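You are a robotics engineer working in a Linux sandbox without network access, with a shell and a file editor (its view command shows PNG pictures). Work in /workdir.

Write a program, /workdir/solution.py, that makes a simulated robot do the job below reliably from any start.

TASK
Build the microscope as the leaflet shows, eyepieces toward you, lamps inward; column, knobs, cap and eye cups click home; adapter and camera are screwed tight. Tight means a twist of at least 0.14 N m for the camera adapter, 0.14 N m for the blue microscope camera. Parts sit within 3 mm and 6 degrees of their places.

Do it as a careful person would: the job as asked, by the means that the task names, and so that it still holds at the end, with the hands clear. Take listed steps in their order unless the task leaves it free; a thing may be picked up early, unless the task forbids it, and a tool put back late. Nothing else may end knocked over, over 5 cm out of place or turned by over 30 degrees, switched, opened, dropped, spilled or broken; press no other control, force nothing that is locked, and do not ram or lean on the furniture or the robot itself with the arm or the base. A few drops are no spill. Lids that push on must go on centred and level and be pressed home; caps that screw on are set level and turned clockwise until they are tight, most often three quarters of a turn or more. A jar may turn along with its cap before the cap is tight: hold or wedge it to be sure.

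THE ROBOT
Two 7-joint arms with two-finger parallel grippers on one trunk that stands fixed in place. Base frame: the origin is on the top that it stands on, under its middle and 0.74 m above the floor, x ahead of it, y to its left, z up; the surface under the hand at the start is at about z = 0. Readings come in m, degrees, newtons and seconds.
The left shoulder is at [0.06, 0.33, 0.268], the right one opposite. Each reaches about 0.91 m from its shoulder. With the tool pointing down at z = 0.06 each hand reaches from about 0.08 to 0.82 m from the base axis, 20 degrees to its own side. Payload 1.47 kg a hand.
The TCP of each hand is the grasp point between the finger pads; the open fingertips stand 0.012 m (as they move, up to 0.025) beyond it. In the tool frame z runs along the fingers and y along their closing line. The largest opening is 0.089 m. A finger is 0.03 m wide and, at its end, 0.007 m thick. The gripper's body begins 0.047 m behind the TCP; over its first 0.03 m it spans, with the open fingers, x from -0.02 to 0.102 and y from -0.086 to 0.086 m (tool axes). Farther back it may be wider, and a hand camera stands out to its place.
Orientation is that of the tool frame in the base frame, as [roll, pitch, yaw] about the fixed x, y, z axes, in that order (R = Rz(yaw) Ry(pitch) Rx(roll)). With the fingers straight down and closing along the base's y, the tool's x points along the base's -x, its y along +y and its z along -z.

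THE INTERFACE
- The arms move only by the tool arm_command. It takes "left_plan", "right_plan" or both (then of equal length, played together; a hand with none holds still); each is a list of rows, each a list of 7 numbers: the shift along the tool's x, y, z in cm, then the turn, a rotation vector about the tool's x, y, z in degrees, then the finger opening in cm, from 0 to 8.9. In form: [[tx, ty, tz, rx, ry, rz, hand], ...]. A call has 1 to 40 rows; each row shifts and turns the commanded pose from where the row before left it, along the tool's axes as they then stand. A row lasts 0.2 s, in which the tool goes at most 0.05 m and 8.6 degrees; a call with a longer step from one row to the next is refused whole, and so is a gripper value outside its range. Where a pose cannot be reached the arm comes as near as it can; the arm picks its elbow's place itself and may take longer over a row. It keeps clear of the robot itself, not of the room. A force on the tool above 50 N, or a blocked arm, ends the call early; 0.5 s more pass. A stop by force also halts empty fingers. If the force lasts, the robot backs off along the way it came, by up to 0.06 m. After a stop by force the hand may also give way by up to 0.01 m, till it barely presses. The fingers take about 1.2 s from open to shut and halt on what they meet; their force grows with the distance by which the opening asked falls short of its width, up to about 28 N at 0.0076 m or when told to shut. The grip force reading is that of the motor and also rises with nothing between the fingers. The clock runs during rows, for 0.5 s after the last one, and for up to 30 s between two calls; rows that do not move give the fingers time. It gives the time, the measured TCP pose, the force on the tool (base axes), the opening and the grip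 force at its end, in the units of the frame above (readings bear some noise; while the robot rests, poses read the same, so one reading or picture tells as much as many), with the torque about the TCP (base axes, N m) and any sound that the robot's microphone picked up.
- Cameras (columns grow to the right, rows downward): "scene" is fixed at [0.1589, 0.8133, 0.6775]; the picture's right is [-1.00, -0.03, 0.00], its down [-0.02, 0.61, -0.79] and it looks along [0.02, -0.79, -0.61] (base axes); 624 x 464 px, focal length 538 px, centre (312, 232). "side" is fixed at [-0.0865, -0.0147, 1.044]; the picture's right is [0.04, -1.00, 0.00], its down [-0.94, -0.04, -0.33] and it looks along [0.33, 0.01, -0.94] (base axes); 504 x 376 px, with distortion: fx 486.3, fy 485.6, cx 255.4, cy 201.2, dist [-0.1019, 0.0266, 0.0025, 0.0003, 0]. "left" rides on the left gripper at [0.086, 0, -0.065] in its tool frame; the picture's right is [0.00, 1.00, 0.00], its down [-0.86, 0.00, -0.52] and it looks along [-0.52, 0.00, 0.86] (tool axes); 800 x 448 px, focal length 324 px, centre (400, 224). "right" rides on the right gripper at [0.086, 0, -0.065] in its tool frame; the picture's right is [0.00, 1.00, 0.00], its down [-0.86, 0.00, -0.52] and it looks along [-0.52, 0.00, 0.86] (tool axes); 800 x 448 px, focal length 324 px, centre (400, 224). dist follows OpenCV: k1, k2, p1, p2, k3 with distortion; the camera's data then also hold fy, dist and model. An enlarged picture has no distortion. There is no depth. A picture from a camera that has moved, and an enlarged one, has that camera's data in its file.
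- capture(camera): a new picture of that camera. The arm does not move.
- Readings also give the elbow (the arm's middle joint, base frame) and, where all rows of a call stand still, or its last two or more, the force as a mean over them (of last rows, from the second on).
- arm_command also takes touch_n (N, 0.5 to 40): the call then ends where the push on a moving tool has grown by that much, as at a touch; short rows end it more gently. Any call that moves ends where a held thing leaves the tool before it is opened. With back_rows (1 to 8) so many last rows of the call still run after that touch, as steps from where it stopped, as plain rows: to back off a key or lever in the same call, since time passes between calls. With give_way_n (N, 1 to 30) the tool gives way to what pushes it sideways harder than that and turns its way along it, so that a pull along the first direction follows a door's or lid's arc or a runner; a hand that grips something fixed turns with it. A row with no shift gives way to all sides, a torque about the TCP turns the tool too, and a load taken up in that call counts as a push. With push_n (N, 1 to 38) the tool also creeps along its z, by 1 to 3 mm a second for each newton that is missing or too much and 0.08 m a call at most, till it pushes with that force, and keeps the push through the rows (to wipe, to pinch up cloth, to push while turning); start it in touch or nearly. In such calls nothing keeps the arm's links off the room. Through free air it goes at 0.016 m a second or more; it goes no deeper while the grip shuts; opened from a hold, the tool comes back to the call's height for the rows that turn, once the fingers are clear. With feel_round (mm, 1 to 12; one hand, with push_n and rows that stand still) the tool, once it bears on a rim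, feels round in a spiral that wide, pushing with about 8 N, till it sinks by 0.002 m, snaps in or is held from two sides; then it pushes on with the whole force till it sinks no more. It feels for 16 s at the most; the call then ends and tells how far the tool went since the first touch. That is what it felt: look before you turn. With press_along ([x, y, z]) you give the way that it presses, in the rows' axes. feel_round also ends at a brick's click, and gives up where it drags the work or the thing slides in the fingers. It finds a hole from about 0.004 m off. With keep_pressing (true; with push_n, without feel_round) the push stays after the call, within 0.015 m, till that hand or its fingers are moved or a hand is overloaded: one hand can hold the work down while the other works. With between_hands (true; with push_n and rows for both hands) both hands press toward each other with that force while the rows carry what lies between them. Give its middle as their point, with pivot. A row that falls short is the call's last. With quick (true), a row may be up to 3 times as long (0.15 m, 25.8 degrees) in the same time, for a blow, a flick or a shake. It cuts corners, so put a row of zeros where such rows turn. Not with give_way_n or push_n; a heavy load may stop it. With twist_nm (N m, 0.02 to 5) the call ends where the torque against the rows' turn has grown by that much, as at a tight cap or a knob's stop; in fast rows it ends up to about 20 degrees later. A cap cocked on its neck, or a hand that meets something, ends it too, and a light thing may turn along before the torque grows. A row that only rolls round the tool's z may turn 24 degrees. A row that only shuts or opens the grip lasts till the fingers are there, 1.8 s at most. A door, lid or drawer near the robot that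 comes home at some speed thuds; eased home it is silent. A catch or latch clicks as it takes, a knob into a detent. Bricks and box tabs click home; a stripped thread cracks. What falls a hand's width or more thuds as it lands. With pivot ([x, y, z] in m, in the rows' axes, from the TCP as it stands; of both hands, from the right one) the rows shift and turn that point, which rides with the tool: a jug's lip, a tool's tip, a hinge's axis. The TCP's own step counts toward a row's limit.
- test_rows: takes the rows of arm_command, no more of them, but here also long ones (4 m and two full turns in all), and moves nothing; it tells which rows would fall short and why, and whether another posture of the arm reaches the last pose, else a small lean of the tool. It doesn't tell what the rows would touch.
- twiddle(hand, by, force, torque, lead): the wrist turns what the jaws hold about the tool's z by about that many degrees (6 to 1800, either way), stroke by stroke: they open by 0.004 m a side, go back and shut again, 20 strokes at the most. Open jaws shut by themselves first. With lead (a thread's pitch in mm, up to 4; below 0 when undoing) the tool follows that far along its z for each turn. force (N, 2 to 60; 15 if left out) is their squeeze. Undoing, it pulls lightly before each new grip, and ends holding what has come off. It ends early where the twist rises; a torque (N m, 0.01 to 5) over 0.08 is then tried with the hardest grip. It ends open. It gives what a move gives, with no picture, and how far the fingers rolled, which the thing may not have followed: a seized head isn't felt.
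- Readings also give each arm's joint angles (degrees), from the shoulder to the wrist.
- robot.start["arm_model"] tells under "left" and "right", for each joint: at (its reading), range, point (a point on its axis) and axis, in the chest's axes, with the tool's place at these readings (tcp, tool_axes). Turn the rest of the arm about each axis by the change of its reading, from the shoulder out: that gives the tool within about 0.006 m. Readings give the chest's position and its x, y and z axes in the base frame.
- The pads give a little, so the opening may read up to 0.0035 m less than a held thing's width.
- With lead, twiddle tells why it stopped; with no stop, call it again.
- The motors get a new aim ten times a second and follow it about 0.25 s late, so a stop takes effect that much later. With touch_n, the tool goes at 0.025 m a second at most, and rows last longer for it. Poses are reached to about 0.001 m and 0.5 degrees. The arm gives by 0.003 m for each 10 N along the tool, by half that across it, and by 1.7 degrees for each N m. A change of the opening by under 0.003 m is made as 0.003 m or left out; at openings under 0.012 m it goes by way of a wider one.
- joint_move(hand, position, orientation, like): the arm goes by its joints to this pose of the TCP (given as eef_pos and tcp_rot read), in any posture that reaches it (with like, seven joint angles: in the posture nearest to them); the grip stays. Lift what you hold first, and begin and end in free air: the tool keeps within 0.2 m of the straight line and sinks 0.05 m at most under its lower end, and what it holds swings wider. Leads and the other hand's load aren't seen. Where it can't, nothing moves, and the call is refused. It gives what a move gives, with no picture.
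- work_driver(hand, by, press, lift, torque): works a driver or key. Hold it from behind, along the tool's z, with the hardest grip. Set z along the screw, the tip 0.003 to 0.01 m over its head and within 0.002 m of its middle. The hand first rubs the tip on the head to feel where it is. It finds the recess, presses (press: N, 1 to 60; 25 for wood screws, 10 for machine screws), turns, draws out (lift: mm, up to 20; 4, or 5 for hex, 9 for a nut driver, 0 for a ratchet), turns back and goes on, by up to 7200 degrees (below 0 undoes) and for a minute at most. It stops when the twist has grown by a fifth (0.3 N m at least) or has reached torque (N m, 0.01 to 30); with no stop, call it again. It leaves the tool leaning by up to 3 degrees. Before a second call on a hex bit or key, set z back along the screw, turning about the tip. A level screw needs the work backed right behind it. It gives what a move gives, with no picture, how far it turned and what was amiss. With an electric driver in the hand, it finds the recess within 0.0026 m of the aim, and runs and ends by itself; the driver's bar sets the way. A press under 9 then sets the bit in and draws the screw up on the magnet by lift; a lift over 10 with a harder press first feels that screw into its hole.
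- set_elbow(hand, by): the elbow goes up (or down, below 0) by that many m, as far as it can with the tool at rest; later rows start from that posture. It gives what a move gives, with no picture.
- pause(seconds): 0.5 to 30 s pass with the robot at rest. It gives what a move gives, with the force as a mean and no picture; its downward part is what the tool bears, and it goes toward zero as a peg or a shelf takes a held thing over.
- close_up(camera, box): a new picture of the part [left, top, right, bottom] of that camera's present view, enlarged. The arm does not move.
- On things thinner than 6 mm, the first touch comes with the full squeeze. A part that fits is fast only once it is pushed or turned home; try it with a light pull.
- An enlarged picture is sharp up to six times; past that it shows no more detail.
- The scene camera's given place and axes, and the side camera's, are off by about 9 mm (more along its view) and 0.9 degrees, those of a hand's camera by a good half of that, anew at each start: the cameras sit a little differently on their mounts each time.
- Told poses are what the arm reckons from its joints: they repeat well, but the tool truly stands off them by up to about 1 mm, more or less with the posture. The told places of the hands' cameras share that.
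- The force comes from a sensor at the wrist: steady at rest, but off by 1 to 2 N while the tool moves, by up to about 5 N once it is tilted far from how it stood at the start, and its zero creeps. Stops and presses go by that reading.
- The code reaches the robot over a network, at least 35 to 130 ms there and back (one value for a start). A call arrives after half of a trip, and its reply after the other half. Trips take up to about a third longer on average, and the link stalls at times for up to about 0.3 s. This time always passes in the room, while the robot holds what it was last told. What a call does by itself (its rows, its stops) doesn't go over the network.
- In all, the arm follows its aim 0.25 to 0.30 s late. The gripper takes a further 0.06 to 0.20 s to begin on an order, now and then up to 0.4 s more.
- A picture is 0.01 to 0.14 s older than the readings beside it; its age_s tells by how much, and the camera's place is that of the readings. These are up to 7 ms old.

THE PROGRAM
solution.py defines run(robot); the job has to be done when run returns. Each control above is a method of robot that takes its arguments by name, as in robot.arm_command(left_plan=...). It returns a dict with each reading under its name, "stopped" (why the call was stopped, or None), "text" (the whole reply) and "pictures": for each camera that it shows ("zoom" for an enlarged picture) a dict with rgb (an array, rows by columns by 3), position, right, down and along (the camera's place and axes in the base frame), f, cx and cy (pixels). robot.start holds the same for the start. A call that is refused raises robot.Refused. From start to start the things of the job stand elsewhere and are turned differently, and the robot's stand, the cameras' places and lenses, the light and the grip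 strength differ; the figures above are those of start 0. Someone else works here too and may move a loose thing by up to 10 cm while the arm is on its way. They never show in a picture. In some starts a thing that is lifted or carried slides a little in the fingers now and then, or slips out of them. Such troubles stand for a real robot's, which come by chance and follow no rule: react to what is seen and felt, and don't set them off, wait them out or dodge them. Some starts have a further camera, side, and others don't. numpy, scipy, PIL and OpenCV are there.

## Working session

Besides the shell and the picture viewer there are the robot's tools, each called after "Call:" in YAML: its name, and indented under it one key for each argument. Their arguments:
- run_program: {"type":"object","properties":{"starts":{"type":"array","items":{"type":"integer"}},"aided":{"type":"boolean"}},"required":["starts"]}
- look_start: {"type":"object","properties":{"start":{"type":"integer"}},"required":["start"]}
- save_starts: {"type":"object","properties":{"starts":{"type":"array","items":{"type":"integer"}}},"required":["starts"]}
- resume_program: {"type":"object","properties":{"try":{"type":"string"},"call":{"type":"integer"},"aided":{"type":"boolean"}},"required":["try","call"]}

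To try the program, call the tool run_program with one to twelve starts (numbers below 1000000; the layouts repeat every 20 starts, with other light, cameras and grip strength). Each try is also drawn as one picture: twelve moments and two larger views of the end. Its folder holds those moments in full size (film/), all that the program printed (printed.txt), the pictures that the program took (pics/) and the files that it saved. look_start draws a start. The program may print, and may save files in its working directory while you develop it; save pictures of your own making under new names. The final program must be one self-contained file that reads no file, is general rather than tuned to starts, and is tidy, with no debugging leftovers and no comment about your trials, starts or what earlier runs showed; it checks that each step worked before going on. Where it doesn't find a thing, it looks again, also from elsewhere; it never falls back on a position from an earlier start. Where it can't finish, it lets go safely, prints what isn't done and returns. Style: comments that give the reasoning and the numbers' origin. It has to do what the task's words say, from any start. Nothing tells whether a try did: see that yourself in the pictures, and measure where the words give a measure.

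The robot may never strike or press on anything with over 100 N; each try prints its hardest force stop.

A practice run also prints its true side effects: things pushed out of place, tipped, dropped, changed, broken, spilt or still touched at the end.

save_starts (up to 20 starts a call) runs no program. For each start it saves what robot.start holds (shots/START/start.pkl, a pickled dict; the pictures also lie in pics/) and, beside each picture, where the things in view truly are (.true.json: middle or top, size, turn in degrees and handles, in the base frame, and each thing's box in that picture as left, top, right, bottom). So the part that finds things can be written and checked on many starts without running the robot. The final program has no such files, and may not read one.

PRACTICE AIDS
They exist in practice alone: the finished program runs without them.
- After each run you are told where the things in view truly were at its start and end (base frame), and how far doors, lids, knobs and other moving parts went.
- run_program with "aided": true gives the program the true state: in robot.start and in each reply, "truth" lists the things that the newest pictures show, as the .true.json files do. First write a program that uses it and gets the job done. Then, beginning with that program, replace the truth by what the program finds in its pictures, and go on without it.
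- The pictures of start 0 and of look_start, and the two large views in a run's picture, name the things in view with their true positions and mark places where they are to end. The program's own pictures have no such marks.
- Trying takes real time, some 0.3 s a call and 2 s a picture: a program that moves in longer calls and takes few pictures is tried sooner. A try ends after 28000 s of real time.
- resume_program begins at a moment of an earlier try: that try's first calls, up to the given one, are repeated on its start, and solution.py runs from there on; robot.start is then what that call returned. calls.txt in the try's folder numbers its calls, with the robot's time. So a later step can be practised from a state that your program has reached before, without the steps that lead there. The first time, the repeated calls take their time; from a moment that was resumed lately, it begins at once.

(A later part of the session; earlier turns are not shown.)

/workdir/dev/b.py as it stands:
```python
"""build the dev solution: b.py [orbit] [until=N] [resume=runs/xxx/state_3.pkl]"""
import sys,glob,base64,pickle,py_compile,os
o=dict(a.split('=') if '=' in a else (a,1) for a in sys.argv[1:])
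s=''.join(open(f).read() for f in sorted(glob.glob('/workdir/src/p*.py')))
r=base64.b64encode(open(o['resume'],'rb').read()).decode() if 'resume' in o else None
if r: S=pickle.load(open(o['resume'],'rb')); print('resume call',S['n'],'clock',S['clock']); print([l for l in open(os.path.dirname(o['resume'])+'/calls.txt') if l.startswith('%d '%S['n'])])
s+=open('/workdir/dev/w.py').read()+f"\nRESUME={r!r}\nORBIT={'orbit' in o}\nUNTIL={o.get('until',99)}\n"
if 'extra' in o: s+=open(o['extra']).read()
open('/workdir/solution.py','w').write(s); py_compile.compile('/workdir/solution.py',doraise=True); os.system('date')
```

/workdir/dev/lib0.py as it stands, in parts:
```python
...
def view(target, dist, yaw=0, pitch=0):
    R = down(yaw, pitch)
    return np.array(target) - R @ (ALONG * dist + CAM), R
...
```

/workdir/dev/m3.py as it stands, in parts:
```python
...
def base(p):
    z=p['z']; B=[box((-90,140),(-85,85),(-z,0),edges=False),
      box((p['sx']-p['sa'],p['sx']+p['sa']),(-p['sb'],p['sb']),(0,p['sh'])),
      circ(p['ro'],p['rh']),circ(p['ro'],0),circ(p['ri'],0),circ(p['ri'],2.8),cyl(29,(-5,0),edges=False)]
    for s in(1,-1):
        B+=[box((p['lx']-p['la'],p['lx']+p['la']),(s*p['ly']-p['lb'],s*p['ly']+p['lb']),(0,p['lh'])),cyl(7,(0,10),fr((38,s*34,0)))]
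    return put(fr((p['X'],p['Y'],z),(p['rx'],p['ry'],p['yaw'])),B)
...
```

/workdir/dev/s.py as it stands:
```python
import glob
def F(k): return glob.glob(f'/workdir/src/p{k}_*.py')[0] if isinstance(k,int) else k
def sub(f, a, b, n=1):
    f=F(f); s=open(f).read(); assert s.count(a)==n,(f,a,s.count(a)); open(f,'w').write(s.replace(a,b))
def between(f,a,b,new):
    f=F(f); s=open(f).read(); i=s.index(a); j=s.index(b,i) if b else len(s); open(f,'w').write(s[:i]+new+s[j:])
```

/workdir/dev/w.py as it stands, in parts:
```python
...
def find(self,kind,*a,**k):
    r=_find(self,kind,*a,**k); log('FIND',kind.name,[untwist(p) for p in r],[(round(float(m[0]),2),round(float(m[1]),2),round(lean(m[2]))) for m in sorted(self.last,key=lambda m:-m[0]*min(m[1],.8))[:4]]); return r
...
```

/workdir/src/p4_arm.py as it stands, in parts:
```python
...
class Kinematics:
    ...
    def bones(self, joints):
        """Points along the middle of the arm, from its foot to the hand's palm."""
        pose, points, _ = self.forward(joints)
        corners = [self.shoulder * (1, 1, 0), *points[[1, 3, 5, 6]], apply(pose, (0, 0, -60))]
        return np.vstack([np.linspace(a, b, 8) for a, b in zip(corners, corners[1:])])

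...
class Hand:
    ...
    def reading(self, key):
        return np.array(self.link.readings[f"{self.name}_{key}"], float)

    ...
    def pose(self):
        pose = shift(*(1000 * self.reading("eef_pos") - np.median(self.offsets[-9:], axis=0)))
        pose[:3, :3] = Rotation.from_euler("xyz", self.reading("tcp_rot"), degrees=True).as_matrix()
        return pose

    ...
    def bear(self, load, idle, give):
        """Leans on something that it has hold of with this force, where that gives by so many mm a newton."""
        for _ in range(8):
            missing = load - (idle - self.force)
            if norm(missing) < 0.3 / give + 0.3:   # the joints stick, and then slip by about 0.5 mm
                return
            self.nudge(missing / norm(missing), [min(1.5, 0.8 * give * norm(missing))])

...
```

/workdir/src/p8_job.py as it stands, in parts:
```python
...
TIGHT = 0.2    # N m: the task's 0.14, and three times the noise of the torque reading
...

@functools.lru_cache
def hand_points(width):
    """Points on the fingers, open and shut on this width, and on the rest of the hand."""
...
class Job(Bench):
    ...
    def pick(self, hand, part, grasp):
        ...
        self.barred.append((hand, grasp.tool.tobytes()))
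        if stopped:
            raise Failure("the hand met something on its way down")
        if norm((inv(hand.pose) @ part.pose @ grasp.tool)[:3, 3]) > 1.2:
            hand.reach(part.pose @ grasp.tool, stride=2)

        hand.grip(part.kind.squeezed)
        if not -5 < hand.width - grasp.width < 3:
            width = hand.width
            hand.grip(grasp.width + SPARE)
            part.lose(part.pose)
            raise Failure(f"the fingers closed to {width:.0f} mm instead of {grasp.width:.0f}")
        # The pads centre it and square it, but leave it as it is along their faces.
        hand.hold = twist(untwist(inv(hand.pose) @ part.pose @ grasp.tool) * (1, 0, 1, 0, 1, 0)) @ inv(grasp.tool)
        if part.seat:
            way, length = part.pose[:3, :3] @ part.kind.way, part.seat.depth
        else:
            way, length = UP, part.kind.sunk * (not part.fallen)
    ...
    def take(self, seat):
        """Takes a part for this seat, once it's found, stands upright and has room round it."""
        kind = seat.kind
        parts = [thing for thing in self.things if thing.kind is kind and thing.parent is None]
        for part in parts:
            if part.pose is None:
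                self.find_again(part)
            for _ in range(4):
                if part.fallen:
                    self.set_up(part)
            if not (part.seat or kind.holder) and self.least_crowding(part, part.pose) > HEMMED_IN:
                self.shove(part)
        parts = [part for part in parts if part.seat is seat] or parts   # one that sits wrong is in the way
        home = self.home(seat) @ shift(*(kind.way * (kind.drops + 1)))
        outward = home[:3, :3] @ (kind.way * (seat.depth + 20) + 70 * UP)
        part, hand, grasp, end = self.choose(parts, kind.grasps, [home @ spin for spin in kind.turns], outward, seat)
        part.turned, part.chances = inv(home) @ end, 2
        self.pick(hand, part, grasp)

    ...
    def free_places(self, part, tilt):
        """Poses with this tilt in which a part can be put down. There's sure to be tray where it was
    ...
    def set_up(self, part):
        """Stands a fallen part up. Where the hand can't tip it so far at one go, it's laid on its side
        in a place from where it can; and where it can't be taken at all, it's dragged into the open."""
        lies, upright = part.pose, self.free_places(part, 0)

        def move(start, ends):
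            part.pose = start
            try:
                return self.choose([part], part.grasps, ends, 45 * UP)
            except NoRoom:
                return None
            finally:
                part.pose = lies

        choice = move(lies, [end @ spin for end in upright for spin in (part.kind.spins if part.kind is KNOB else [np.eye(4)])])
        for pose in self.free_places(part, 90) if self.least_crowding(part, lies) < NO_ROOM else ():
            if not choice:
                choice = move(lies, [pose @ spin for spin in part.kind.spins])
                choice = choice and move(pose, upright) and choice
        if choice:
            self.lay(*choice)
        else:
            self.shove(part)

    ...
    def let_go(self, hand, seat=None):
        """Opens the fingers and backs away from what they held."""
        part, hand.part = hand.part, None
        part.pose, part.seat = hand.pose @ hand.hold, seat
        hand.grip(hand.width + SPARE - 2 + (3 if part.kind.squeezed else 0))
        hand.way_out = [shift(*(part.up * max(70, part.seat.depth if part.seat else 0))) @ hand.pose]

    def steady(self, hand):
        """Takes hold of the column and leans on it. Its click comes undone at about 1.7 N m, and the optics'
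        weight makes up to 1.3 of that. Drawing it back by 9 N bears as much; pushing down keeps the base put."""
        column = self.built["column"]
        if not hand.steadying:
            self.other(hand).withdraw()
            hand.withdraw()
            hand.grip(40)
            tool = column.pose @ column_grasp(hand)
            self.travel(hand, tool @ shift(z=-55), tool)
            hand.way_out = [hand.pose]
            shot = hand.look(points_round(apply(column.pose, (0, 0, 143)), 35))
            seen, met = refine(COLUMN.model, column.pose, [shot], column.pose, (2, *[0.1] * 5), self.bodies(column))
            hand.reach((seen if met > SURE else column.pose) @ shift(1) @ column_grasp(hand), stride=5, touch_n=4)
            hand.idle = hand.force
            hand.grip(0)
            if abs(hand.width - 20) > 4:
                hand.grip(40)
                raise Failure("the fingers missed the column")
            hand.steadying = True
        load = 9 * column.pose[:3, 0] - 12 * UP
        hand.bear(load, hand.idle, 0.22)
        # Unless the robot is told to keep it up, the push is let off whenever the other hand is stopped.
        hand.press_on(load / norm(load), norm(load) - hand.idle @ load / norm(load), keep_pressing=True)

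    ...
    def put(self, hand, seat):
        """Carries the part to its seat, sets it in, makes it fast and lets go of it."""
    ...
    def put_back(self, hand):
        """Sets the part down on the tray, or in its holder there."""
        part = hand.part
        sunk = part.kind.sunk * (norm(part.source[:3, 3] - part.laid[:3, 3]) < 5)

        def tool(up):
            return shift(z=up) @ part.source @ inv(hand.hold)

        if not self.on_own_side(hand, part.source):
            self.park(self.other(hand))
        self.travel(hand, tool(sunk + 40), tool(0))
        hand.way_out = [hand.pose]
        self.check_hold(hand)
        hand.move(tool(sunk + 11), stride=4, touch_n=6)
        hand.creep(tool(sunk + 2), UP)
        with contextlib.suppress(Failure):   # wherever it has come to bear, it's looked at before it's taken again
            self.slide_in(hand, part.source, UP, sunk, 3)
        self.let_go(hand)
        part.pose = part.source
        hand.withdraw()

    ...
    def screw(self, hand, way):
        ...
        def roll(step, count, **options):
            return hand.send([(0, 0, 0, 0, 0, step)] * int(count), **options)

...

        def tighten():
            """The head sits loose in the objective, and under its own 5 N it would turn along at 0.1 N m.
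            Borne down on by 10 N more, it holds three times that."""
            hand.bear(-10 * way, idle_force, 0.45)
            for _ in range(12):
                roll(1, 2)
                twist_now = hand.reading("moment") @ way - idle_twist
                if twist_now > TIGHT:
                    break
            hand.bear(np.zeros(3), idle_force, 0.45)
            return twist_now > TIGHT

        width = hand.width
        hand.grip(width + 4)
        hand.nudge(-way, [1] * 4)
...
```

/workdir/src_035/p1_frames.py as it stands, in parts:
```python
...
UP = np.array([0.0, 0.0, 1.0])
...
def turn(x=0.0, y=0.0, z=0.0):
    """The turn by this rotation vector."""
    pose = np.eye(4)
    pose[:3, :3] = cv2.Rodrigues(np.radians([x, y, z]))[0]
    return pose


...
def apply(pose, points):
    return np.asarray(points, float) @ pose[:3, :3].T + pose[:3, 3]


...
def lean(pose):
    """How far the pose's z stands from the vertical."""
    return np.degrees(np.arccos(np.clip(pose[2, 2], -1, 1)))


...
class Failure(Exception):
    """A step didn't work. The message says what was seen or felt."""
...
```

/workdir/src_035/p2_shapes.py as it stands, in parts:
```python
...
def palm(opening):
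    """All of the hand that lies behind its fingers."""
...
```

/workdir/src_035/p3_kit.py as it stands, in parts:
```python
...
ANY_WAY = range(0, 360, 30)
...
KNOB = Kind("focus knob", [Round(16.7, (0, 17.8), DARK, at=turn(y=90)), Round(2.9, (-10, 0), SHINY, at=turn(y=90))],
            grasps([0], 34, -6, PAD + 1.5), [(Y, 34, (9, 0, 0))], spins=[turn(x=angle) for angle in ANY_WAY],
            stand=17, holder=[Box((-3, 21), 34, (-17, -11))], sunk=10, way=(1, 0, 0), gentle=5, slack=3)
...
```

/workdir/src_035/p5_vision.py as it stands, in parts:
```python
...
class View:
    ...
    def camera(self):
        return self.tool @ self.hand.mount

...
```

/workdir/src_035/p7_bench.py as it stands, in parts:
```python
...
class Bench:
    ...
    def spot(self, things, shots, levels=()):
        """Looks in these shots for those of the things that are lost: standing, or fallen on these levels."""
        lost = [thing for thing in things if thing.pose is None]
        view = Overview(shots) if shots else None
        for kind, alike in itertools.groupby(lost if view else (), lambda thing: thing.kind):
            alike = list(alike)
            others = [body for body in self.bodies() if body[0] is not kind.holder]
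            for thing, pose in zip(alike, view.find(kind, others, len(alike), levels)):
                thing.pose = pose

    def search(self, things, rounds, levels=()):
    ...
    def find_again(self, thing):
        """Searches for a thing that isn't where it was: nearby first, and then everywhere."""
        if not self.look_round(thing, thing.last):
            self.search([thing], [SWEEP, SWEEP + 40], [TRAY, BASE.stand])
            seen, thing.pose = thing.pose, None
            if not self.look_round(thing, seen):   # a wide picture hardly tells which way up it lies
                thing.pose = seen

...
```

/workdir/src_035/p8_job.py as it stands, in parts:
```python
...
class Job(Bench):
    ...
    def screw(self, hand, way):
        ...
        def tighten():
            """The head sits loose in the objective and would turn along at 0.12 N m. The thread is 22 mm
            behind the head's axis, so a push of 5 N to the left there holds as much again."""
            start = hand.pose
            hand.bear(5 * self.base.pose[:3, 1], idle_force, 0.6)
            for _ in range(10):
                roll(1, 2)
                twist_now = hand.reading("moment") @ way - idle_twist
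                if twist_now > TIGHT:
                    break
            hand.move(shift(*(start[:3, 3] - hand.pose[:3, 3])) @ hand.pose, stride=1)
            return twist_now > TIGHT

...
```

```bash
cd /workdir; cat dev/mc.py; cat /tmp/a.txt | cut -c1-220 | head -80; cat dev/mk.sh
```

```text
"""mc.py seed n [step...] : does the planner find a way to stand a dropped part up?"""
import sys,os,pickle,time,glob
src=open('/workdir/dev/mock.py').read()
ARGS=sys.argv[1:]; sys.argv=[0,'0']
exec(src[:src.index('run(rob)')].replace('/workdir/solution.py','/tmp/mc/sol.py'))
from scipy.optimize import minimize
log=lambda *a:None
Job.choose=_choose
rng=np.random.default_rng(int(ARGS[0]))
def stable(kind):
    skin=kind.model.skin(3); c=kind.model.middle.copy()
    if kind is CLIP: c=np.array([-1.,0,15])
    if kind is KNOB: c=np.array([8.,0,0])
    if kind is ARM: c=np.array([-40.,0,26])
    if kind is HEAD: c=np.array([-3.,0,48])
    d=rng.normal(size=3)+np.array([0,0,-.5]); d/=norm(d)
    h=lambda d:((skin-c)@d).max()
    for s in [.1]*150+[.02]*150:
        e=d+s*rng.normal(size=3); e/=norm(e)
        if h(e)<h(d): d=e
    T=np.eye(4); T[:3,:3]=Rotation.align_vectors([[0,0,-1]],[d])[0].as_matrix()
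    if kind in(PLATE,SPACER,COLUMN) and T[2,2]<-.5: T=T@turn(x=180)
    if kind.repeat==0 or kind is KNOB: T=min((T@(turn(x=a) if kind is KNOB else turn(z=a)) for a in range(360)),key=lambda T:abs(T[2,1]))
    T=turn(z=rng.uniform(0,360))@T@shift(*-c); return shift(z=-apply(T,skin)[:,2].min())@T
def scene(i):
    global st
    st=int(rng.choice([0,1,3,8])); D.job=J=Job(rob); J.sweep=lambda *a:[]; J.calibrate=lambda *a:0; J.survey()
    for seat in STEPS[:i+1]:
        part=[t for t in J.things if t.kind is seat.kind and t.parent is None][0]
        if seat is STEPS[i]: break
        part.pose=J.seated(seat); part.seat=seat; part.parent=J.built[seat.on]; J.built[seat.name]=part
    a,b=apply(part.laid,part.kind.model.middle)[:2],J.home(seat)[:2,3]; skin=part.kind.model.skin(5); part.pose=None
    while 1:
        xy=a+rng.uniform(0,.9)*(b-a)+rng.normal(size=2)*30; on=170<xy[0]<400 and 5<xy[1]<175
        P=shift(*xy,24.2 if on else 4)@stable(part.kind)
        if clearance(apply(P,skin),J.bodies())>0.1: break
    if rng.random()<.4 and not on:
        w=turn(z=rng.uniform(0,360))[:3,0]
        for _ in range(40):
            if clearance(apply(shift(*w)@P,skin),J.bodies())<.3: break
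            P=shift(*w)@P
    part.pose=P; return J,part,on
if __name__=='__main__':
  steps=[int(x) for x in ARGS[2:]] or [0,1,3,4,5,6,8,9,11,12,13,14,15,17]
  for i in steps:
    out=[]; t=time.time()
    for k in range(int(ARGS[1])):
        J,part,on=scene(i); moves=[]
        def pick(hand,p,g): moves.append('%s%d'%(hand.name[0],180-lean(p.pose@g.tool)))
        def put_back(hand): part.pose=part.source; moves.append('>%d '%lean(part.pose))
        J.pick,J.put_back=pick,put_back
        def shove(p,_s=J.shove):
            J.come_over=lambda *a:True; J.touch_down=lambda *a:0; Hand.move=lambda *a,**k:0; Hand.withdraw=lambda *a:0; _s(p); moves.append('S ')
        J.shove=shove; l=lean(part.pose); p0=apply(part.pose,part.kind.model.middle)
        try: J.take(STEPS[i]); ok=True
        except Failure as e: ok=False
        out.append(('' if ok else 'FAIL(%d,%d)'%tuple(p0[:2]))+'%d%s:'%(l,'b'*int(on))+''.join(moves))
    _print(STEPS[i].name,' | '.join(out),'%.0fs'%(time.time()-t),flush=True)
stage plate FAIL(199,224)89:S S S S  | FAIL(228,227)89:S S S S  | 0:l22 | FAIL(227,145)90b:S S S S  | 0b:l15>0 l21 | 0:S l12 | FAIL(261,319)0: | 0b:l15>0 l11 | FAIL(299,168)90b:S S S S  | 0:l12 546s
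right clip FAIL(253,329)89: | 56:l26>0 l24 | 179b:S S l30>90 l44>0 l24 | FAIL(235,334)89:S  | 89:S S S S l24 | FAIL(255,328)90: | FAIL(250,265)90: | 90b:S l15>0 l24 | FAIL(214,230)89:S S  | FAIL(256,231)89: 435s
column 89b:r14>0 l0 | 89b:r14>0 l0 | 0b:l44>0 l0 | 90:l45>0 l0 | 89:l44>0 l0 | 89b:S l29>0 l0 | 89b:r14>0 l0 | FAIL(363,174)89b:S S S S  | 89b:S l29>0 l0 | 89b:l14>0 l0 48s
spacer 0b:l30>0 l29 | 0:l30 | 0:l28 | 89b:l15>90 l30>0 l30 | 90b:l60>0 l30 | 90:l30>0 l29 | 90b:l30>90 l30>0 l29 | 0b:l14>0 l29 | 90:l60>0 l30 | 0b:l15>0 l29 56s
focus arm 9:l9 | 11b:l18>0 r0 | 90b:l32>90 l59>0 r0 | 89:l42>90 l45>0 l0 | 11:l11>0 l0 | 179:r45>90 l45>0 l0 | 90:l42>90 l45>0 l0 | 6b:S r38>0 r0 | 179:r44>90 l59>0 r0 | 2:l2 49s
left knob FAIL(337,80)0b: | 0:l0 | FAIL(350,43)179b: | FAIL(313,90)54b: | FAIL(326,62)90b: | FAIL(323,55)0b: | 0:l0 | 179b:S r0>180 l14>180 l14>180 l0 | 179:r0>180 l14>180 l14>180 l14>180 l0 | 0:l0 62s
column cap 0b:l14>0 l0 | 179b:S S l45>90 l30>0 r0 | 0b:l15>0 l0 | 0:l0 | 0:l0 | 0b:l29>0 l0 | 0:l0 | FAIL(332,151)0b: | 90b:l30>90 l30>0 l0 | 90b:l30>0 r0 209s
left lamp 89:S S S S r0 | 89:r0>90 l30>0 r0 | 79:S S S S r0 | 89:l14>0 r0 | FAIL(283,-117)89: | 89b:r30>90 l30>0 l0 | 74:l15>0 r0 | 89:S r29>0 r0 | 91:r16>0 l0 | 89:l29>0 r0 33s
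objective 82:l7>90 l30>0 l0 | 179:S r30>90 l30>0 l0 | 82b:r37>0 l0 | 0b:l15>0 l0 | 82:l7>90 l14>0 r0 | 82:l7>0 r0 | 0:l0 | 0:l0 | 82b:l60>90 l14>0 r0 | 82:l37>0 l0 109s
head 0:r0 | FAIL(392,-91)90:S S S S  | FAIL(415,-68)0: | FAIL(343,-122)148:S S S S  | FAIL(316,-120)63:S S S S  | 0:r0 | 170:l54>90 l44>0 l0 | 62:r47>0 l0 | 62b:l47>0 l0 | 0:r0 125s
camera adapter 0b:l15>0 l0 | 89:l0>90 r30>0 r0 | FAIL(324,57)0b: | 90b:l15>90 l30>0 l0 | 90:l44>90 l30>0 l0 | 90:l0>90 r30>0 r0 | 179b:r59>90 l30>0 l0 | 0:l0 | 0b:l15>0 l0 | FAIL(315,82)89b: 200s
camera 0:l0 | 89:r59>0 l0 | 89:l0>90 l30>0 l0 | 179:l60>90 r30>0 l0 | 0:l0 | 89:r29>0 l0 | 89:l14>0 l0 | 0:r0 | 90:l30>0 l0 | 90:r30>0 l0 77s
left eyepiece 89:l29>0 l0 | 0b:l44>0 l0 | 0:l0 | FAIL(205,42)89b: | 89b:l44>0 l0 | 89b:l44>0 l0 | 90:l30>0 l0 | 89:l15>90 l30>0 l0 | 89b:r44>0 l0 | 89:l14>90 l14>0 l0 92s
left eye cup 77:r12>90 r30>0 r16 | 77b:l42>90 l59>0 r16 | 77:r17>90 r30>0 r16 | 179:S S S S r24 | 77:S r17>0 r16 | 0:r16 | 0b:r29>0 l16 | 179:S S S S r16 | 77:S r12>90 r30>0 r16 | 0b:r29>0 l16 286s
for s in "$@"; do (python3 /workdir/dev/mock.py $s > /tmp/mk$s.txt 2>&1; grep -v "^[0-9]* *[lr] [0-9s]" /tmp/mock$s/log.txt | grep -v " out \| in  off\|CREEP\|FIT None" | cut -c1-200 | awk '/=====/{printf "| %s %s: ",$4,$5; next}/CHOSE/{printf "%s L%s y%s>%s %s ",$3,$5,$9,$11,$12;next}{print}' >> /tmp/mk$s.txt) & done; wait; for s in "$@"; do cat /tmp/mk$s.txt; echo; done
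```

```bash
cd /workdir; cat dev/mock.py
```

```text
"""kinematic mock: runs the job's motion logic with perfect vision"""
import sys,os,pickle
os.makedirs('/tmp/mock'+sys.argv[1],exist_ok=True); os.chdir('/tmp/mock'+sys.argv[1])
exec(open('/workdir/solution.py').read())
st=int(sys.argv[1]); start=pickle.load(open(f'/workdir/shots/{st}/start.pkl','rb'))
import json
class R:
    class Refused(Exception): pass
    def __init__(s):
        s.start=start; s.r={k:v for k,v in start.items() if k!='pictures'}; s.T={}
    def H(s,n): return [h for h in D.job.hands if h.name==n][0]
    def set(s,n,T,q):
        s.r[n+'_eef_pos']=(T[:3,3]/1000).tolist(); s.r[n+'_tcp_rot']=Rotation.from_matrix(T[:3,:3]).as_euler('xyz',degrees=True).tolist(); s.r[n+'_joint angles']=q.tolist()
    def out(s,dt,**k): s.r['clock']+=dt; return {**s.r,'stopped':None,'text':'','heard':None,**k}
    def joint_move(s,hand,position,orientation,like):
        T=shift(*(1000*np.array(position))); T[:3,:3]=Rotation.from_euler('xyz',orientation,degrees=True).as_matrix(); s.set(hand,T,np.array(like)); return s.out(3.5)
    def arm_command(s,**a):
        k={}; n=0
        for h in D.job.hands:
            rows=a.get(h.name+'_plan')
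            if not rows: continue
            T=h.pose; q=h.joints; n=len(rows); seat=[x for x in STEPS if x.name==D.step]
            for r in rows:
                assert norm(r[:3])<=5 and (norm(r[3:6])<=8.6 or (norm(r[:5])==0 and abs(r[5])<=24)),r
                T2=T@twist(np.r_[np.array(r[:3])*10,r[3:6]])
                if h.part and seat and a.get('touch_n'):
                    Hm=D.job.home(seat[0]); p=(inv(Hm)@T2@h.hold)[:3,3]
                    if norm(p)<10 and p@seat[0].kind.way<seat[0].kind.drops-.3: k['stopped']='touch'; k['heard']='snap' if seat[0].finish==CLICKS and D.job.unclicked()==0 else None; break
                T=T2; q2=h.chain.solve(T,q)
                if q2 is None: log('MOCK unreachable',q); 
                else: q=q2
            if a.get('twist_nm'): s.tw=getattr(s,'tw',0)+1; k['stopped']='twist' if s.tw%2==0 else None
            s.set(h.name,T,q); w=rows[-1][6]*10
            if w in(0,33) and getattr(s,'gw',0): w=s.gw
            s.r[h.name+'_gripper_width']=w/1000
        return s.out(1+.2*n,**k)
rob=R()
class FS:
    n=0
    def __init__(s,h): s.tool=h.pose
Hand.look=lambda h,points=None: FS(h)
Bench.measure=lambda *a,**k: True
Job.check_hold=lambda *a: 1
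refine=lambda m,p,*a,**k:(p,1)
_st=Job.steady
def sty(self,h):
    g=getattr(rob,'gw',0); rob.gw=20; _st(self,h); rob.gw=g
Job.steady=sty
Job.screw=lambda *a: 0
_c2=Job.choose
def ch(self,*a):
    r=_c2(self,*a); rob.gw=r[2].width; return r
Job.choose=ch
_pk=Job.press_knobs
def pk(self): rob.gw=0; self.link.sounds+=['snap']*2; _pk(self)
Job.press_knobs=pk
Hand.bear=lambda *a:0
def survey(J):
    J.sweep(SWEEP); J.base.pose=shift(260,90,24); J.fixtures.append((LEAFLET,shift(460)))
    global fine_mount
    fine_mount=lambda *a:(MOUNT,1)
    for h in J.hands[::-1]: J.calibrate(h)
    J.fixtures=[b for b in J.fixtures if b is not UNSEEN]
    P={0:[(403.7,314,0),(391,-178,0),(381,-56,0),(199,269,0),(370,402,0),(338,-263,0),(272,239,0),(348,223,7),(315,-82,0),(209,-272,0),(266,-288,0)],
       1:[(403.7,314,0),(391,-178,0),(381,-49,0),(211,249,0),(370,402,0),(362,-266,71),(283,239,15),(364,222,-2),(313,-47,0),(217,-287,0),(297,-283,0)],
       2:[(403.7,314,0),(391,-178,0),(387,-62,0),(221,289,0),(370,402,0),(334,-291,-2),(268,243,-3),(351,241,14),(316,-74,0),(198,-292,0),(269,-292,0)],
       3:[(403.7,314,0),(391,-178,0),(391,-73,0),(204,264,0),(370,402,0),(337,-274,17),(309,235,167),(376,232,169),(314,-83,0),(199,-293,0),(261,-280,0)],
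       8:[(403.7,314,0),(391,-178,0),(388,-77,0),(211,249,0),(370,402,0),(389,-281,-3),(297,225,5),(374,245,22),(320,-74,0),(201,-278,0),(291,-287,0)]}[st]
    P=P[:9]+[(272,-148,90),(272,-214,90),(198,-148,0),(198,-214,0)]+P[9:]+[(190,-78,90),(256,-61,-90),(215,335,0),(215,390,0)]
    for t,p in zip(J.things[1:],P): t.pose=shift(p[0],p[1],t.kind.stand)@turn(z=p[2])
    for t in J.things: t.laid=t.pose
    if st==2: J.things[4].laid=shift(199,250,4)
    J.fixtures+=[(t.kind.holder,t.pose) for t in J.things if t.kind.holder]
Job.survey=survey
run(rob); print(rob.r['clock'],D.n)
```

```bash
cd /workdir; cat > /tmp/e.py <<'E'
exec(open('/workdir/dev/s.py').read())
between(8,"        def tighten():","        width = hand.width\n",'''        def tighten():
            """The head sits loose in the objective, and turns along at 0.009 N m for each newton that it
            bears; it weighs 5 N. The thread is 22 mm behind its axis, so a push to the left holds it, too."""
            start = hand.pose
            hand.bear(3 * self.base.pose[:3, 1] - 14 * way, idle_force, 0.45)
            for _ in range(12):
                roll(1, 2)
                twist_now = hand.reading("moment") @ way - idle_twist
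                if twist_now > TIGHT:
                    break
            hand.bear(np.zeros(3), idle_force, 0.45)
            return twist_now > TIGHT

''')
sub(8,"""            start = hand.pose
            hand.bear(3 *""","""            hand.bear(3 *""")
sub(8,"""Drawing it back by 9 N bears as much; pushing down keeps the base put.""","""Drawing it back by 10 N bears as much; pushing down keeps the base put.""")
sub(8,"load = 9 * column.pose[:3, 0] - 12 * UP","load = 10 * column.pose[:3, 0] - 13 * UP")
sub(4,'''from its foot to the hand's palm."""''','''from its foot to the hand's palm and toward its camera."""''')
sub(4,"""*points[[1, 3, 5, 6]], apply(pose, (0, 0, -60))]""","""*points[[1, 3, 5, 6]], *apply(pose, [(0, 0, -60), (45, 0, -75)])]""")
sub(8,"""            if part.pose is None:
                self.find_again(part)
            for _ in range(4):
                if part.fallen:
                    self.set_up(part)
            if not""","""            if part.pose is None:
                self.find_again(part)
            for _ in range(4):
                if part.fallen:
                    self.set_up(part)
            if part.fallen:
                raise Failure("it can't be stood up")
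            if not""")
sub(7,"""            for thing, pose in zip(alike, view.find(kind, others, len(alike), levels)):
                thing.pose = pose
""","""            for thing, pose in zip(alike, view.find(kind, others, len(alike), levels)):
                thing.pose = kind.righted(pose)
""")
sub(3,"""    @functools.lru_cache
    def pinches""","""    def righted(self, pose):
        \"\"\"Of the poses in which it looks just the same, the most upright one.\"\"\"
        return min((pose @ spin for spin in self.spins), key=lambda pose: round(lean(pose)))

    @functools.lru_cache
    def pinches""")
sub(3,"spins=[turn(x=angle) for angle in ANY_WAY]","spins=[turn(x=angle) for angle in range(0, 360, 15)]")
sub(8,"""        choice = move(lies, [end @ spin for end in upright for spin in (part.kind.spins if part.kind is KNOB else [np.eye(4)])])
""","""        choice = move(lies, upright)
""")
sub(8,"""        lies, upright = part.pose, self.free_places(part, 0)
""","""        lies, upright = part.pose, self.free_places(part, 0)
        if part.kind is KNOB:   # it's round about a level axis
            upright = [end @ spin for end in upright for spin in KNOB.spins[::2]]
""")
sub(8,"""        self.let_go(hand)
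        part.pose = part.source
""","""        self.let_go(hand)
        part.pose = part.kind.righted(part.source)
""")
sub('/workdir/dev/mc.py',"part.pose=part.source; moves","part.pose=part.kind.righted(part.source); moves")
sub('/workdir/dev/mc.py',"part.pose=P; return","part.pose=part.kind.righted(P); return")
sub('/workdir/dev/mock.py',"Hand.bear=lambda *a:0","Hand.bear=lambda *a:0\nHand.press_on=lambda *a,**k:0")
E
python3 /tmp/e.py; python3 dev/b.py; time bash dev/mk.sh 0 2
```

```text
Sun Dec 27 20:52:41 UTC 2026
done ['snap', 'snap', 'snap', 'snap', 'snap', 'snap'] []
1090.3999999999987 440
| stage plate: left L22/22 y-150>-150 4.1s | right clip: left L24/24 y30>-5 7.5s | left clip: left L24/24 y-0>35 1.7s | column real: left L0/0 y0>0 0.1s | spacer real: left L29/29 y-90>-90 0.4s | focus arm: left L0/0 y180>180 0.2s | left knob: left L0/1 y-90>90 0.2s | right knob: left L0/1 y90>-90 0.1s | column cap: left L0/0 y97>90 0.2s | left lamp: right L0/0 y90>90 0.3s | right lamp: right L0/0 y90>-90 0.1s | objective real: right L0/1 y30>-0 0.4s | head real: right L0/1 y0>0 0.1s 296 HEAD 0.0 0.0
| camera adapter: right L0/1 y180>-150 1.2s | camera real: right L0/1 y90>180 0.4s 332 HEAD 0.0 0.0
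| left eyepiece: left L0/36 y150>145 2.2s | right eyepiece: left L0/36 y0>0 0.4s | left eye: right L24/19 y-0>-27 10.5s | right eye: right L24/12 y-0>-0 5.0s 435 HEAD 0.0 0.0
440 PRINT done ['snap', 'snap', 'snap', 'snap', 'snap', 'snap'] []
440 PRINT 1090.3999999999987 440

done ['snap', 'snap', 'snap', 'snap', 'snap', 'snap'] []
1127.0999999999985 452
| stage plate: right L0/0 y-30>-30 1.1s left L22/22 y-30>-30 3.3s | right clip: left L24/24 y30>-5 5.7s | left clip: left L24/24 y-0>35 1.4s | column real: left L0/0 y0>0 0.2s | spacer real: left L29/29 y-93>-90 0.3s | focus arm: left L0/0 y180>180 0.1s | left knob: left L0/1 y-90>90 0.2s | right knob: left L0/1 y90>-90 0.1s | column cap: left L0/0 y14>0 0.4s | left lamp: right L0/0 y90>90 0.2s | right lamp: right L0/0 y90>-90 0.1s | objective real: right L0/1 y30>-0 0.6s | head real: right L0/1 y0>0 0.1s 306 HEAD 0.0 0.0
| camera adapter: right L0/1 y180>-150 1.9s | camera real: right L0/1 y-92>180 0.5s 343 HEAD 0.0 0.0
| left eyepiece: left L0/36 y0>0 2.0s | right eyepiece: left L0/36 y0>0 0.6s | left eye: right L16/31 y-0>-56 9.0s | right eye: right L24/12 y-0>-0 2.7s 447 HEAD 0.0 0.0
452 PRINT done ['snap', 'snap', 'snap', 'snap', 'snap', 'snap'] []
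452 PRINT 1127.0999999999985 452

real	1m14.799s
user	2m21.775s
sys	0m0.274s
```

```bash
cd /workdir; cp solution.py /tmp/mc/sol.py; cp -r src src_037; nohup python3 dev/mc.py 1 10 6 1 9 > /tmp/a.txt 2>&1 &
```

```text
(no output)
```

Call:
run_program:
  starts: [1,2,10,12]

```text
start 1: the program ran to its end; ended at 1791 s after 826 calls; force stops 0; side effects: none; picture: runs/037_start1/film.png
truly, at the start (base frame, m): stage plate middle [0.211, 0.248, 0.009], turned -90.0 degrees; stage clip middle [0.203, 0.335, 0.019], turned -90.0 degrees; stage clip middle [0.203, 0.39, 0.019], turned -90.0 degrees; spot lamp middle [0.272, -0.158, 0.045], turned -90.0 degrees; spot lamp middle [0.272, -0.224, 0.045], turned -90.0 degrees; height spacer middle [0.283, 0.237, 0.025], turned -74.0 degrees; focus arm middle [0.34, 0.314, 0.026], turned -90.0 degrees; objective lens middle [0.381, -0.051, 0.03], turned -90.0 degrees; microscope head middle [0.379, -0.178, 0.056], turned -90.0 degrees; eyepiece middle [0.198, -0.148, 0.03], turned -90.0 degrees; eyepiece middle [0.198, -0.214, 0.03], turned -90.0 degrees; microscope column middle [0.37, 0.402, 0.093], turned -90.0 degrees; focus knob middle [0.19, -0.075, 0.021], turned 0.0 degrees; focus knob middle [0.256, -0.065, 0.021], turned 0.0 degrees; column cap middle [0.364, 0.221, 0.011], turned -92.0 degrees; rubber eye cup middle [0.217, -0.287, 0.013], turned -93.0 degrees
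truly, at the end (base frame, m): stage plate middle [0.26, 0.09, 0.029], turned 31.0 degrees; stage clip middle [0.289, 0.117, 0.038], turned -54.0 degrees; stage clip middle [0.289, 0.063, 0.038], turned -126.0 degrees; spot lamp middle [0.254, 0.147, 0.065], turned -90.0 degrees; spot lamp middle [0.339, 0.335, 0.022], turned -90.0 degrees; height spacer middle [0.373, 0.09, 0.071], turned -90.0 degrees; focus arm middle [0.31, 0.09, 0.114], turned -90.0 degrees; objective lens middle [0.381, -0.051, 0.03], turned -90.0 degrees; microscope head middle [0.379, -0.178, 0.056], turned -90.0 degrees; eyepiece middle [0.198, -0.148, 0.03], turned -90.0 degrees; eyepiece middle [0.198, -0.214, 0.03], turned -90.0 degrees; microscope column middle [0.373, 0.09, 0.113], turned -90.0 degrees; focus knob middle [0.343, 0.059, 0.114], turned 180.0 degrees; focus knob middle [0.343, 0.122, 0.114], turned 180.0 degrees; column cap middle [0.373, 0.09, 0.201], turned -91.0 degrees; rubber eye cup middle [0.217, -0.287, 0.013], turned -93.0 degrees
The stage plate: it slipped in the fingers.
The focus arm: it sticks 94 mm short of home.
The focus arm: it sits 3.7 mm and 1 degrees off.
The focus arm: it sticks 3 mm short of home.
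The focus arm: it sits 4.4 mm and 1 degrees off.
The right lamp: it sticks 9 mm short of home.
The right lamp: it has fallen out of its place.
The right lamp: it isn't where it was seen.
The right lamp: it isn't where it was seen.
The right lamp: it isn't where it was seen.
The right lamp: it isn't where it was seen.
The right lamp: it isn't where it was seen.
The right lamp: it isn't where it was seen.
FAILED right lamp Failure("the right lamp couldn't be fitted in 8 tries")

start 2: the program ran to its end; ended at 2386 s after 1352 calls; force stops 0; side effects: none; picture: runs/037_start2/film.png
truly, at the start (base frame, m): stage plate middle [0.205, 0.25, 0.009], turned -90.0 degrees; stage clip middle [0.203, 0.335, 0.019], turned -90.0 degrees; stage clip middle [0.203, 0.39, 0.019], turned -90.0 degrees; spot lamp middle [0.272, -0.158, 0.045], turned -90.0 degrees; spot lamp middle [0.272, -0.224, 0.045], turned -90.0 degrees; height spacer middle [0.268, 0.243, 0.025], turned -93.0 degrees; focus arm middle [0.34, 0.314, 0.026], turned -90.0 degrees; objective lens middle [0.387, -0.062, 0.03], turned -93.0 degrees; microscope head middle [0.379, -0.178, 0.056], turned -90.0 degrees; eyepiece middle [0.198, -0.148, 0.03], turned -90.0 degrees; eyepiece middle [0.198, -0.214, 0.03], turned -90.0 degrees; microscope column middle [0.37, 0.402, 0.093], turned -90.0 degrees; focus knob middle [0.19, -0.075, 0.021], turned 0.0 degrees; focus knob middle [0.256, -0.065, 0.021], turned 0.0 degrees; column cap middle [0.351, 0.241, 0.011], turned -76.0 degrees; rubber eye cup middle [0.198, -0.292, 0.013], turned -90.0 degrees
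truly, at the end (base frame, m): stage plate middle [0.262, 0.091, 0.029], turned -90.0 degrees; stage clip middle [0.291, 0.118, 0.038], turned -56.0 degrees; stage clip middle [0.291, 0.064, 0.038], turned -128.0 degrees; spot lamp middle [0.257, 0.149, 0.065], turned -90.0 degrees; spot lamp middle [0.255, 0.014, 0.033], turned 78.0 degrees; height spacer middle [0.374, 0.09, 0.072], turned -91.0 degrees; focus arm middle [0.31, 0.091, 0.112], turned -91.0 degrees; objective lens middle [0.26, 0.091, 0.116], turned -117.0 degrees; microscope head middle [0.247, 0.088, 0.169], turned -75.0 degrees; eyepiece middle [0.196, 0.107, 0.212], turned -77.0 degrees; eyepiece middle [0.198, -0.215, 0.03], turned -86.0 degrees; microscope column middle [0.373, 0.09, 0.113], turned -91.0 degrees; focus knob middle [0.343, 0.059, 0.113], turned 180.0 degrees; focus knob middle [0.343, 0.122, 0.113], turned 179.0 degrees; column cap middle [0.37, 0.09, 0.202], turned -91.0 degrees; rubber eye cup middle [0.198, -0.292, 0.013], turned -90.0 degrees
The focus arm: it sticks 2 mm short of home.
The focus arm: it sticks 76 mm short of home.
The focus arm: it sticks 76 mm short of home.
The focus arm: it sticks 92 mm short of home.
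The focus arm: it sticks 96 mm short of home.
The focus arm: it sticks 6 mm short of home.
The right eyepiece: the head isn't where it was.
The right eyepiece: no free way for the left hand.
The right eyepiece: the head isn't where it was.
The right eyepiece: no free way for the left hand.
The right eyepiece: no free way for the left hand.
The right eyepiece: no free way for the left hand.
The right eyepiece: no free way for the left hand.
The right eyepiece: no free way for the left hand.
FAILED right eyepiece Failure("the right eyepiece couldn't be fitted in 8 tries")

start 10: the program ran to its end; ended at 1015 s after 492 calls; force stops 0; side effects: none; picture: runs/037_start10/film.png
truly, at the start (base frame, m): stage plate middle [0.196, 0.255, 0.009], turned -85.0 degrees; stage clip middle [0.203, 0.335, 0.019], turned -90.0 degrees; stage clip middle [0.203, 0.39, 0.019], turned -90.0 degrees; spot lamp middle [0.272, -0.158, 0.045], turned -90.0 degrees; spot lamp middle [0.272, -0.224, 0.045], turned -90.0 degrees; height spacer middle [0.297, 0.224, 0.025], turned -79.0 degrees; focus arm middle [0.34, 0.314, 0.026], turned -90.0 degrees; objective lens middle [0.39, -0.058, 0.03], turned -90.0 degrees; microscope head middle [0.379, -0.178, 0.056], turned -90.0 degrees; eyepiece middle [0.198, -0.148, 0.03], turned -90.0 degrees; eyepiece middle [0.198, -0.214, 0.03], turned -90.0 degrees; microscope column middle [0.37, 0.402, 0.093], turned -90.0 degrees; focus knob middle [0.19, -0.075, 0.021], turned 0.0 degrees; focus knob middle [0.256, -0.065, 0.021], turned 0.0 degrees; column cap middle [0.376, 0.238, 0.011], turned -77.0 degrees; rubber eye cup middle [0.204, -0.266, 0.013], turned -94.0 degrees
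truly, at the end (base frame, m): stage plate middle [0.26, 0.09, 0.029], turned -81.0 degrees; stage clip middle [0.289, 0.117, 0.038], turned -55.0 degrees; stage clip middle [0.289, 0.063, 0.038], turned -125.0 degrees; spot lamp middle [0.254, 0.148, 0.065], turned -90.0 degrees; spot lamp middle [0.196, 0.255, 0.045], turned 0.0 degrees; height spacer middle [0.373, 0.09, 0.071], turned 90.0 degrees; focus arm middle [0.31, 0.09, 0.114], turned -90.0 degrees; objective lens middle [0.39, -0.058, 0.03], turned -90.0 degrees; microscope head middle [0.379, -0.178, 0.056], turned -90.0 degrees; eyepiece middle [0.198, -0.148, 0.03], turned -90.0 degrees; eyepiece middle [0.198, -0.214, 0.03], turned -90.0 degrees; microscope column middle [0.373, 0.09, 0.113], turned -90.0 degrees; focus knob middle [0.343, 0.059, 0.114], turned 180.0 degrees; focus knob middle [0.343, 0.122, 0.114], turned 180.0 degrees; column cap middle [0.373, 0.09, 0.201], turned -90.0 degrees; rubber eye cup middle [0.204, -0.266, 0.013], turned -94.0 degrees
The right lamp: it has fallen out of its place.
The right lamp: it isn't where it was seen.
The right lamp: it isn't where it was seen.
The right lamp: it isn't where it was seen.
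The right lamp: there's no room to take it or to set it in.
The right lamp: there's no room to take it or to set it in.
The right lamp: there's no room to take it or to set it in.
The right lamp: there's no room to take it or to set it in.
FAILED right lamp Failure("the right lamp couldn't be fitted in 8 tries")

start 12: the program ran to its end; ended at 1688 s after 913 calls; force stops 0; side effects: none; picture: runs/037_start12/film.png
truly, at the start (base frame, m): stage plate middle [0.204, 0.263, 0.009], turned -98.0 degrees; stage clip middle [0.203, 0.335, 0.019], turned -90.0 degrees; stage clip middle [0.203, 0.39, 0.019], turned -90.0 degrees; spot lamp middle [0.272, -0.158, 0.045], turned -90.0 degrees; spot lamp middle [0.272, -0.224, 0.045], turned -90.0 degrees; height spacer middle [0.312, 0.23, 0.025], turned -82.0 degrees; focus arm middle [0.34, 0.314, 0.026], turned -90.0 degrees; objective lens middle [0.385, -0.074, 0.03], turned -98.0 degrees; microscope head middle [0.379, -0.178, 0.056], turned -90.0 degrees; eyepiece middle [0.198, -0.148, 0.03], turned -90.0 degrees; eyepiece middle [0.198, -0.214, 0.03], turned -90.0 degrees; microscope column middle [0.37, 0.402, 0.093], turned -90.0 degrees; focus knob middle [0.19, -0.075, 0.021], turned 0.0 degrees; focus knob middle [0.256, -0.065, 0.021], turned 0.0 degrees; column cap middle [0.396, 0.234, 0.011], turned -87.0 degrees; rubber eye cup middle [0.21, -0.27, 0.013], turned -85.0 degrees
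truly, at the end (base frame, m): stage plate middle [0.262, 0.09, 0.029], turned -159.0 degrees; stage clip middle [0.291, 0.117, 0.038], turned -55.0 degrees; stage clip middle [0.291, 0.063, 0.038], turned -125.0 degrees; spot lamp middle [0.256, 0.148, 0.065], turned -90.0 degrees; spot lamp middle [0.257, 0.033, 0.065], turned 90.0 degrees; height spacer middle [0.375, 0.09, 0.071], turned 90.0 degrees; focus arm middle [0.312, 0.09, 0.113], turned -90.0 degrees; objective lens middle [0.262, 0.09, 0.119], turned -131.0 degrees; microscope head middle [0.25, 0.091, 0.173], turned -90.0 degrees; eyepiece middle [0.208, 0.122, 0.217], turned -90.0 degrees; eyepiece middle [0.208, 0.06, 0.217], turned -91.0 degrees; microscope column middle [0.375, 0.09, 0.113], turned -90.0 degrees; focus knob middle [0.345, 0.059, 0.114], turned -180.0 degrees; focus knob middle [0.345, 0.122, 0.114], turned -180.0 degrees; column cap middle [0.375, 0.09, 0.201], turned -90.0 degrees; rubber eye cup middle [0.192, 0.06, 0.239], turned -61.0 degrees
done ['snap', 'snap', 'snap', 'snap', 'snap', 'snap'] []
```

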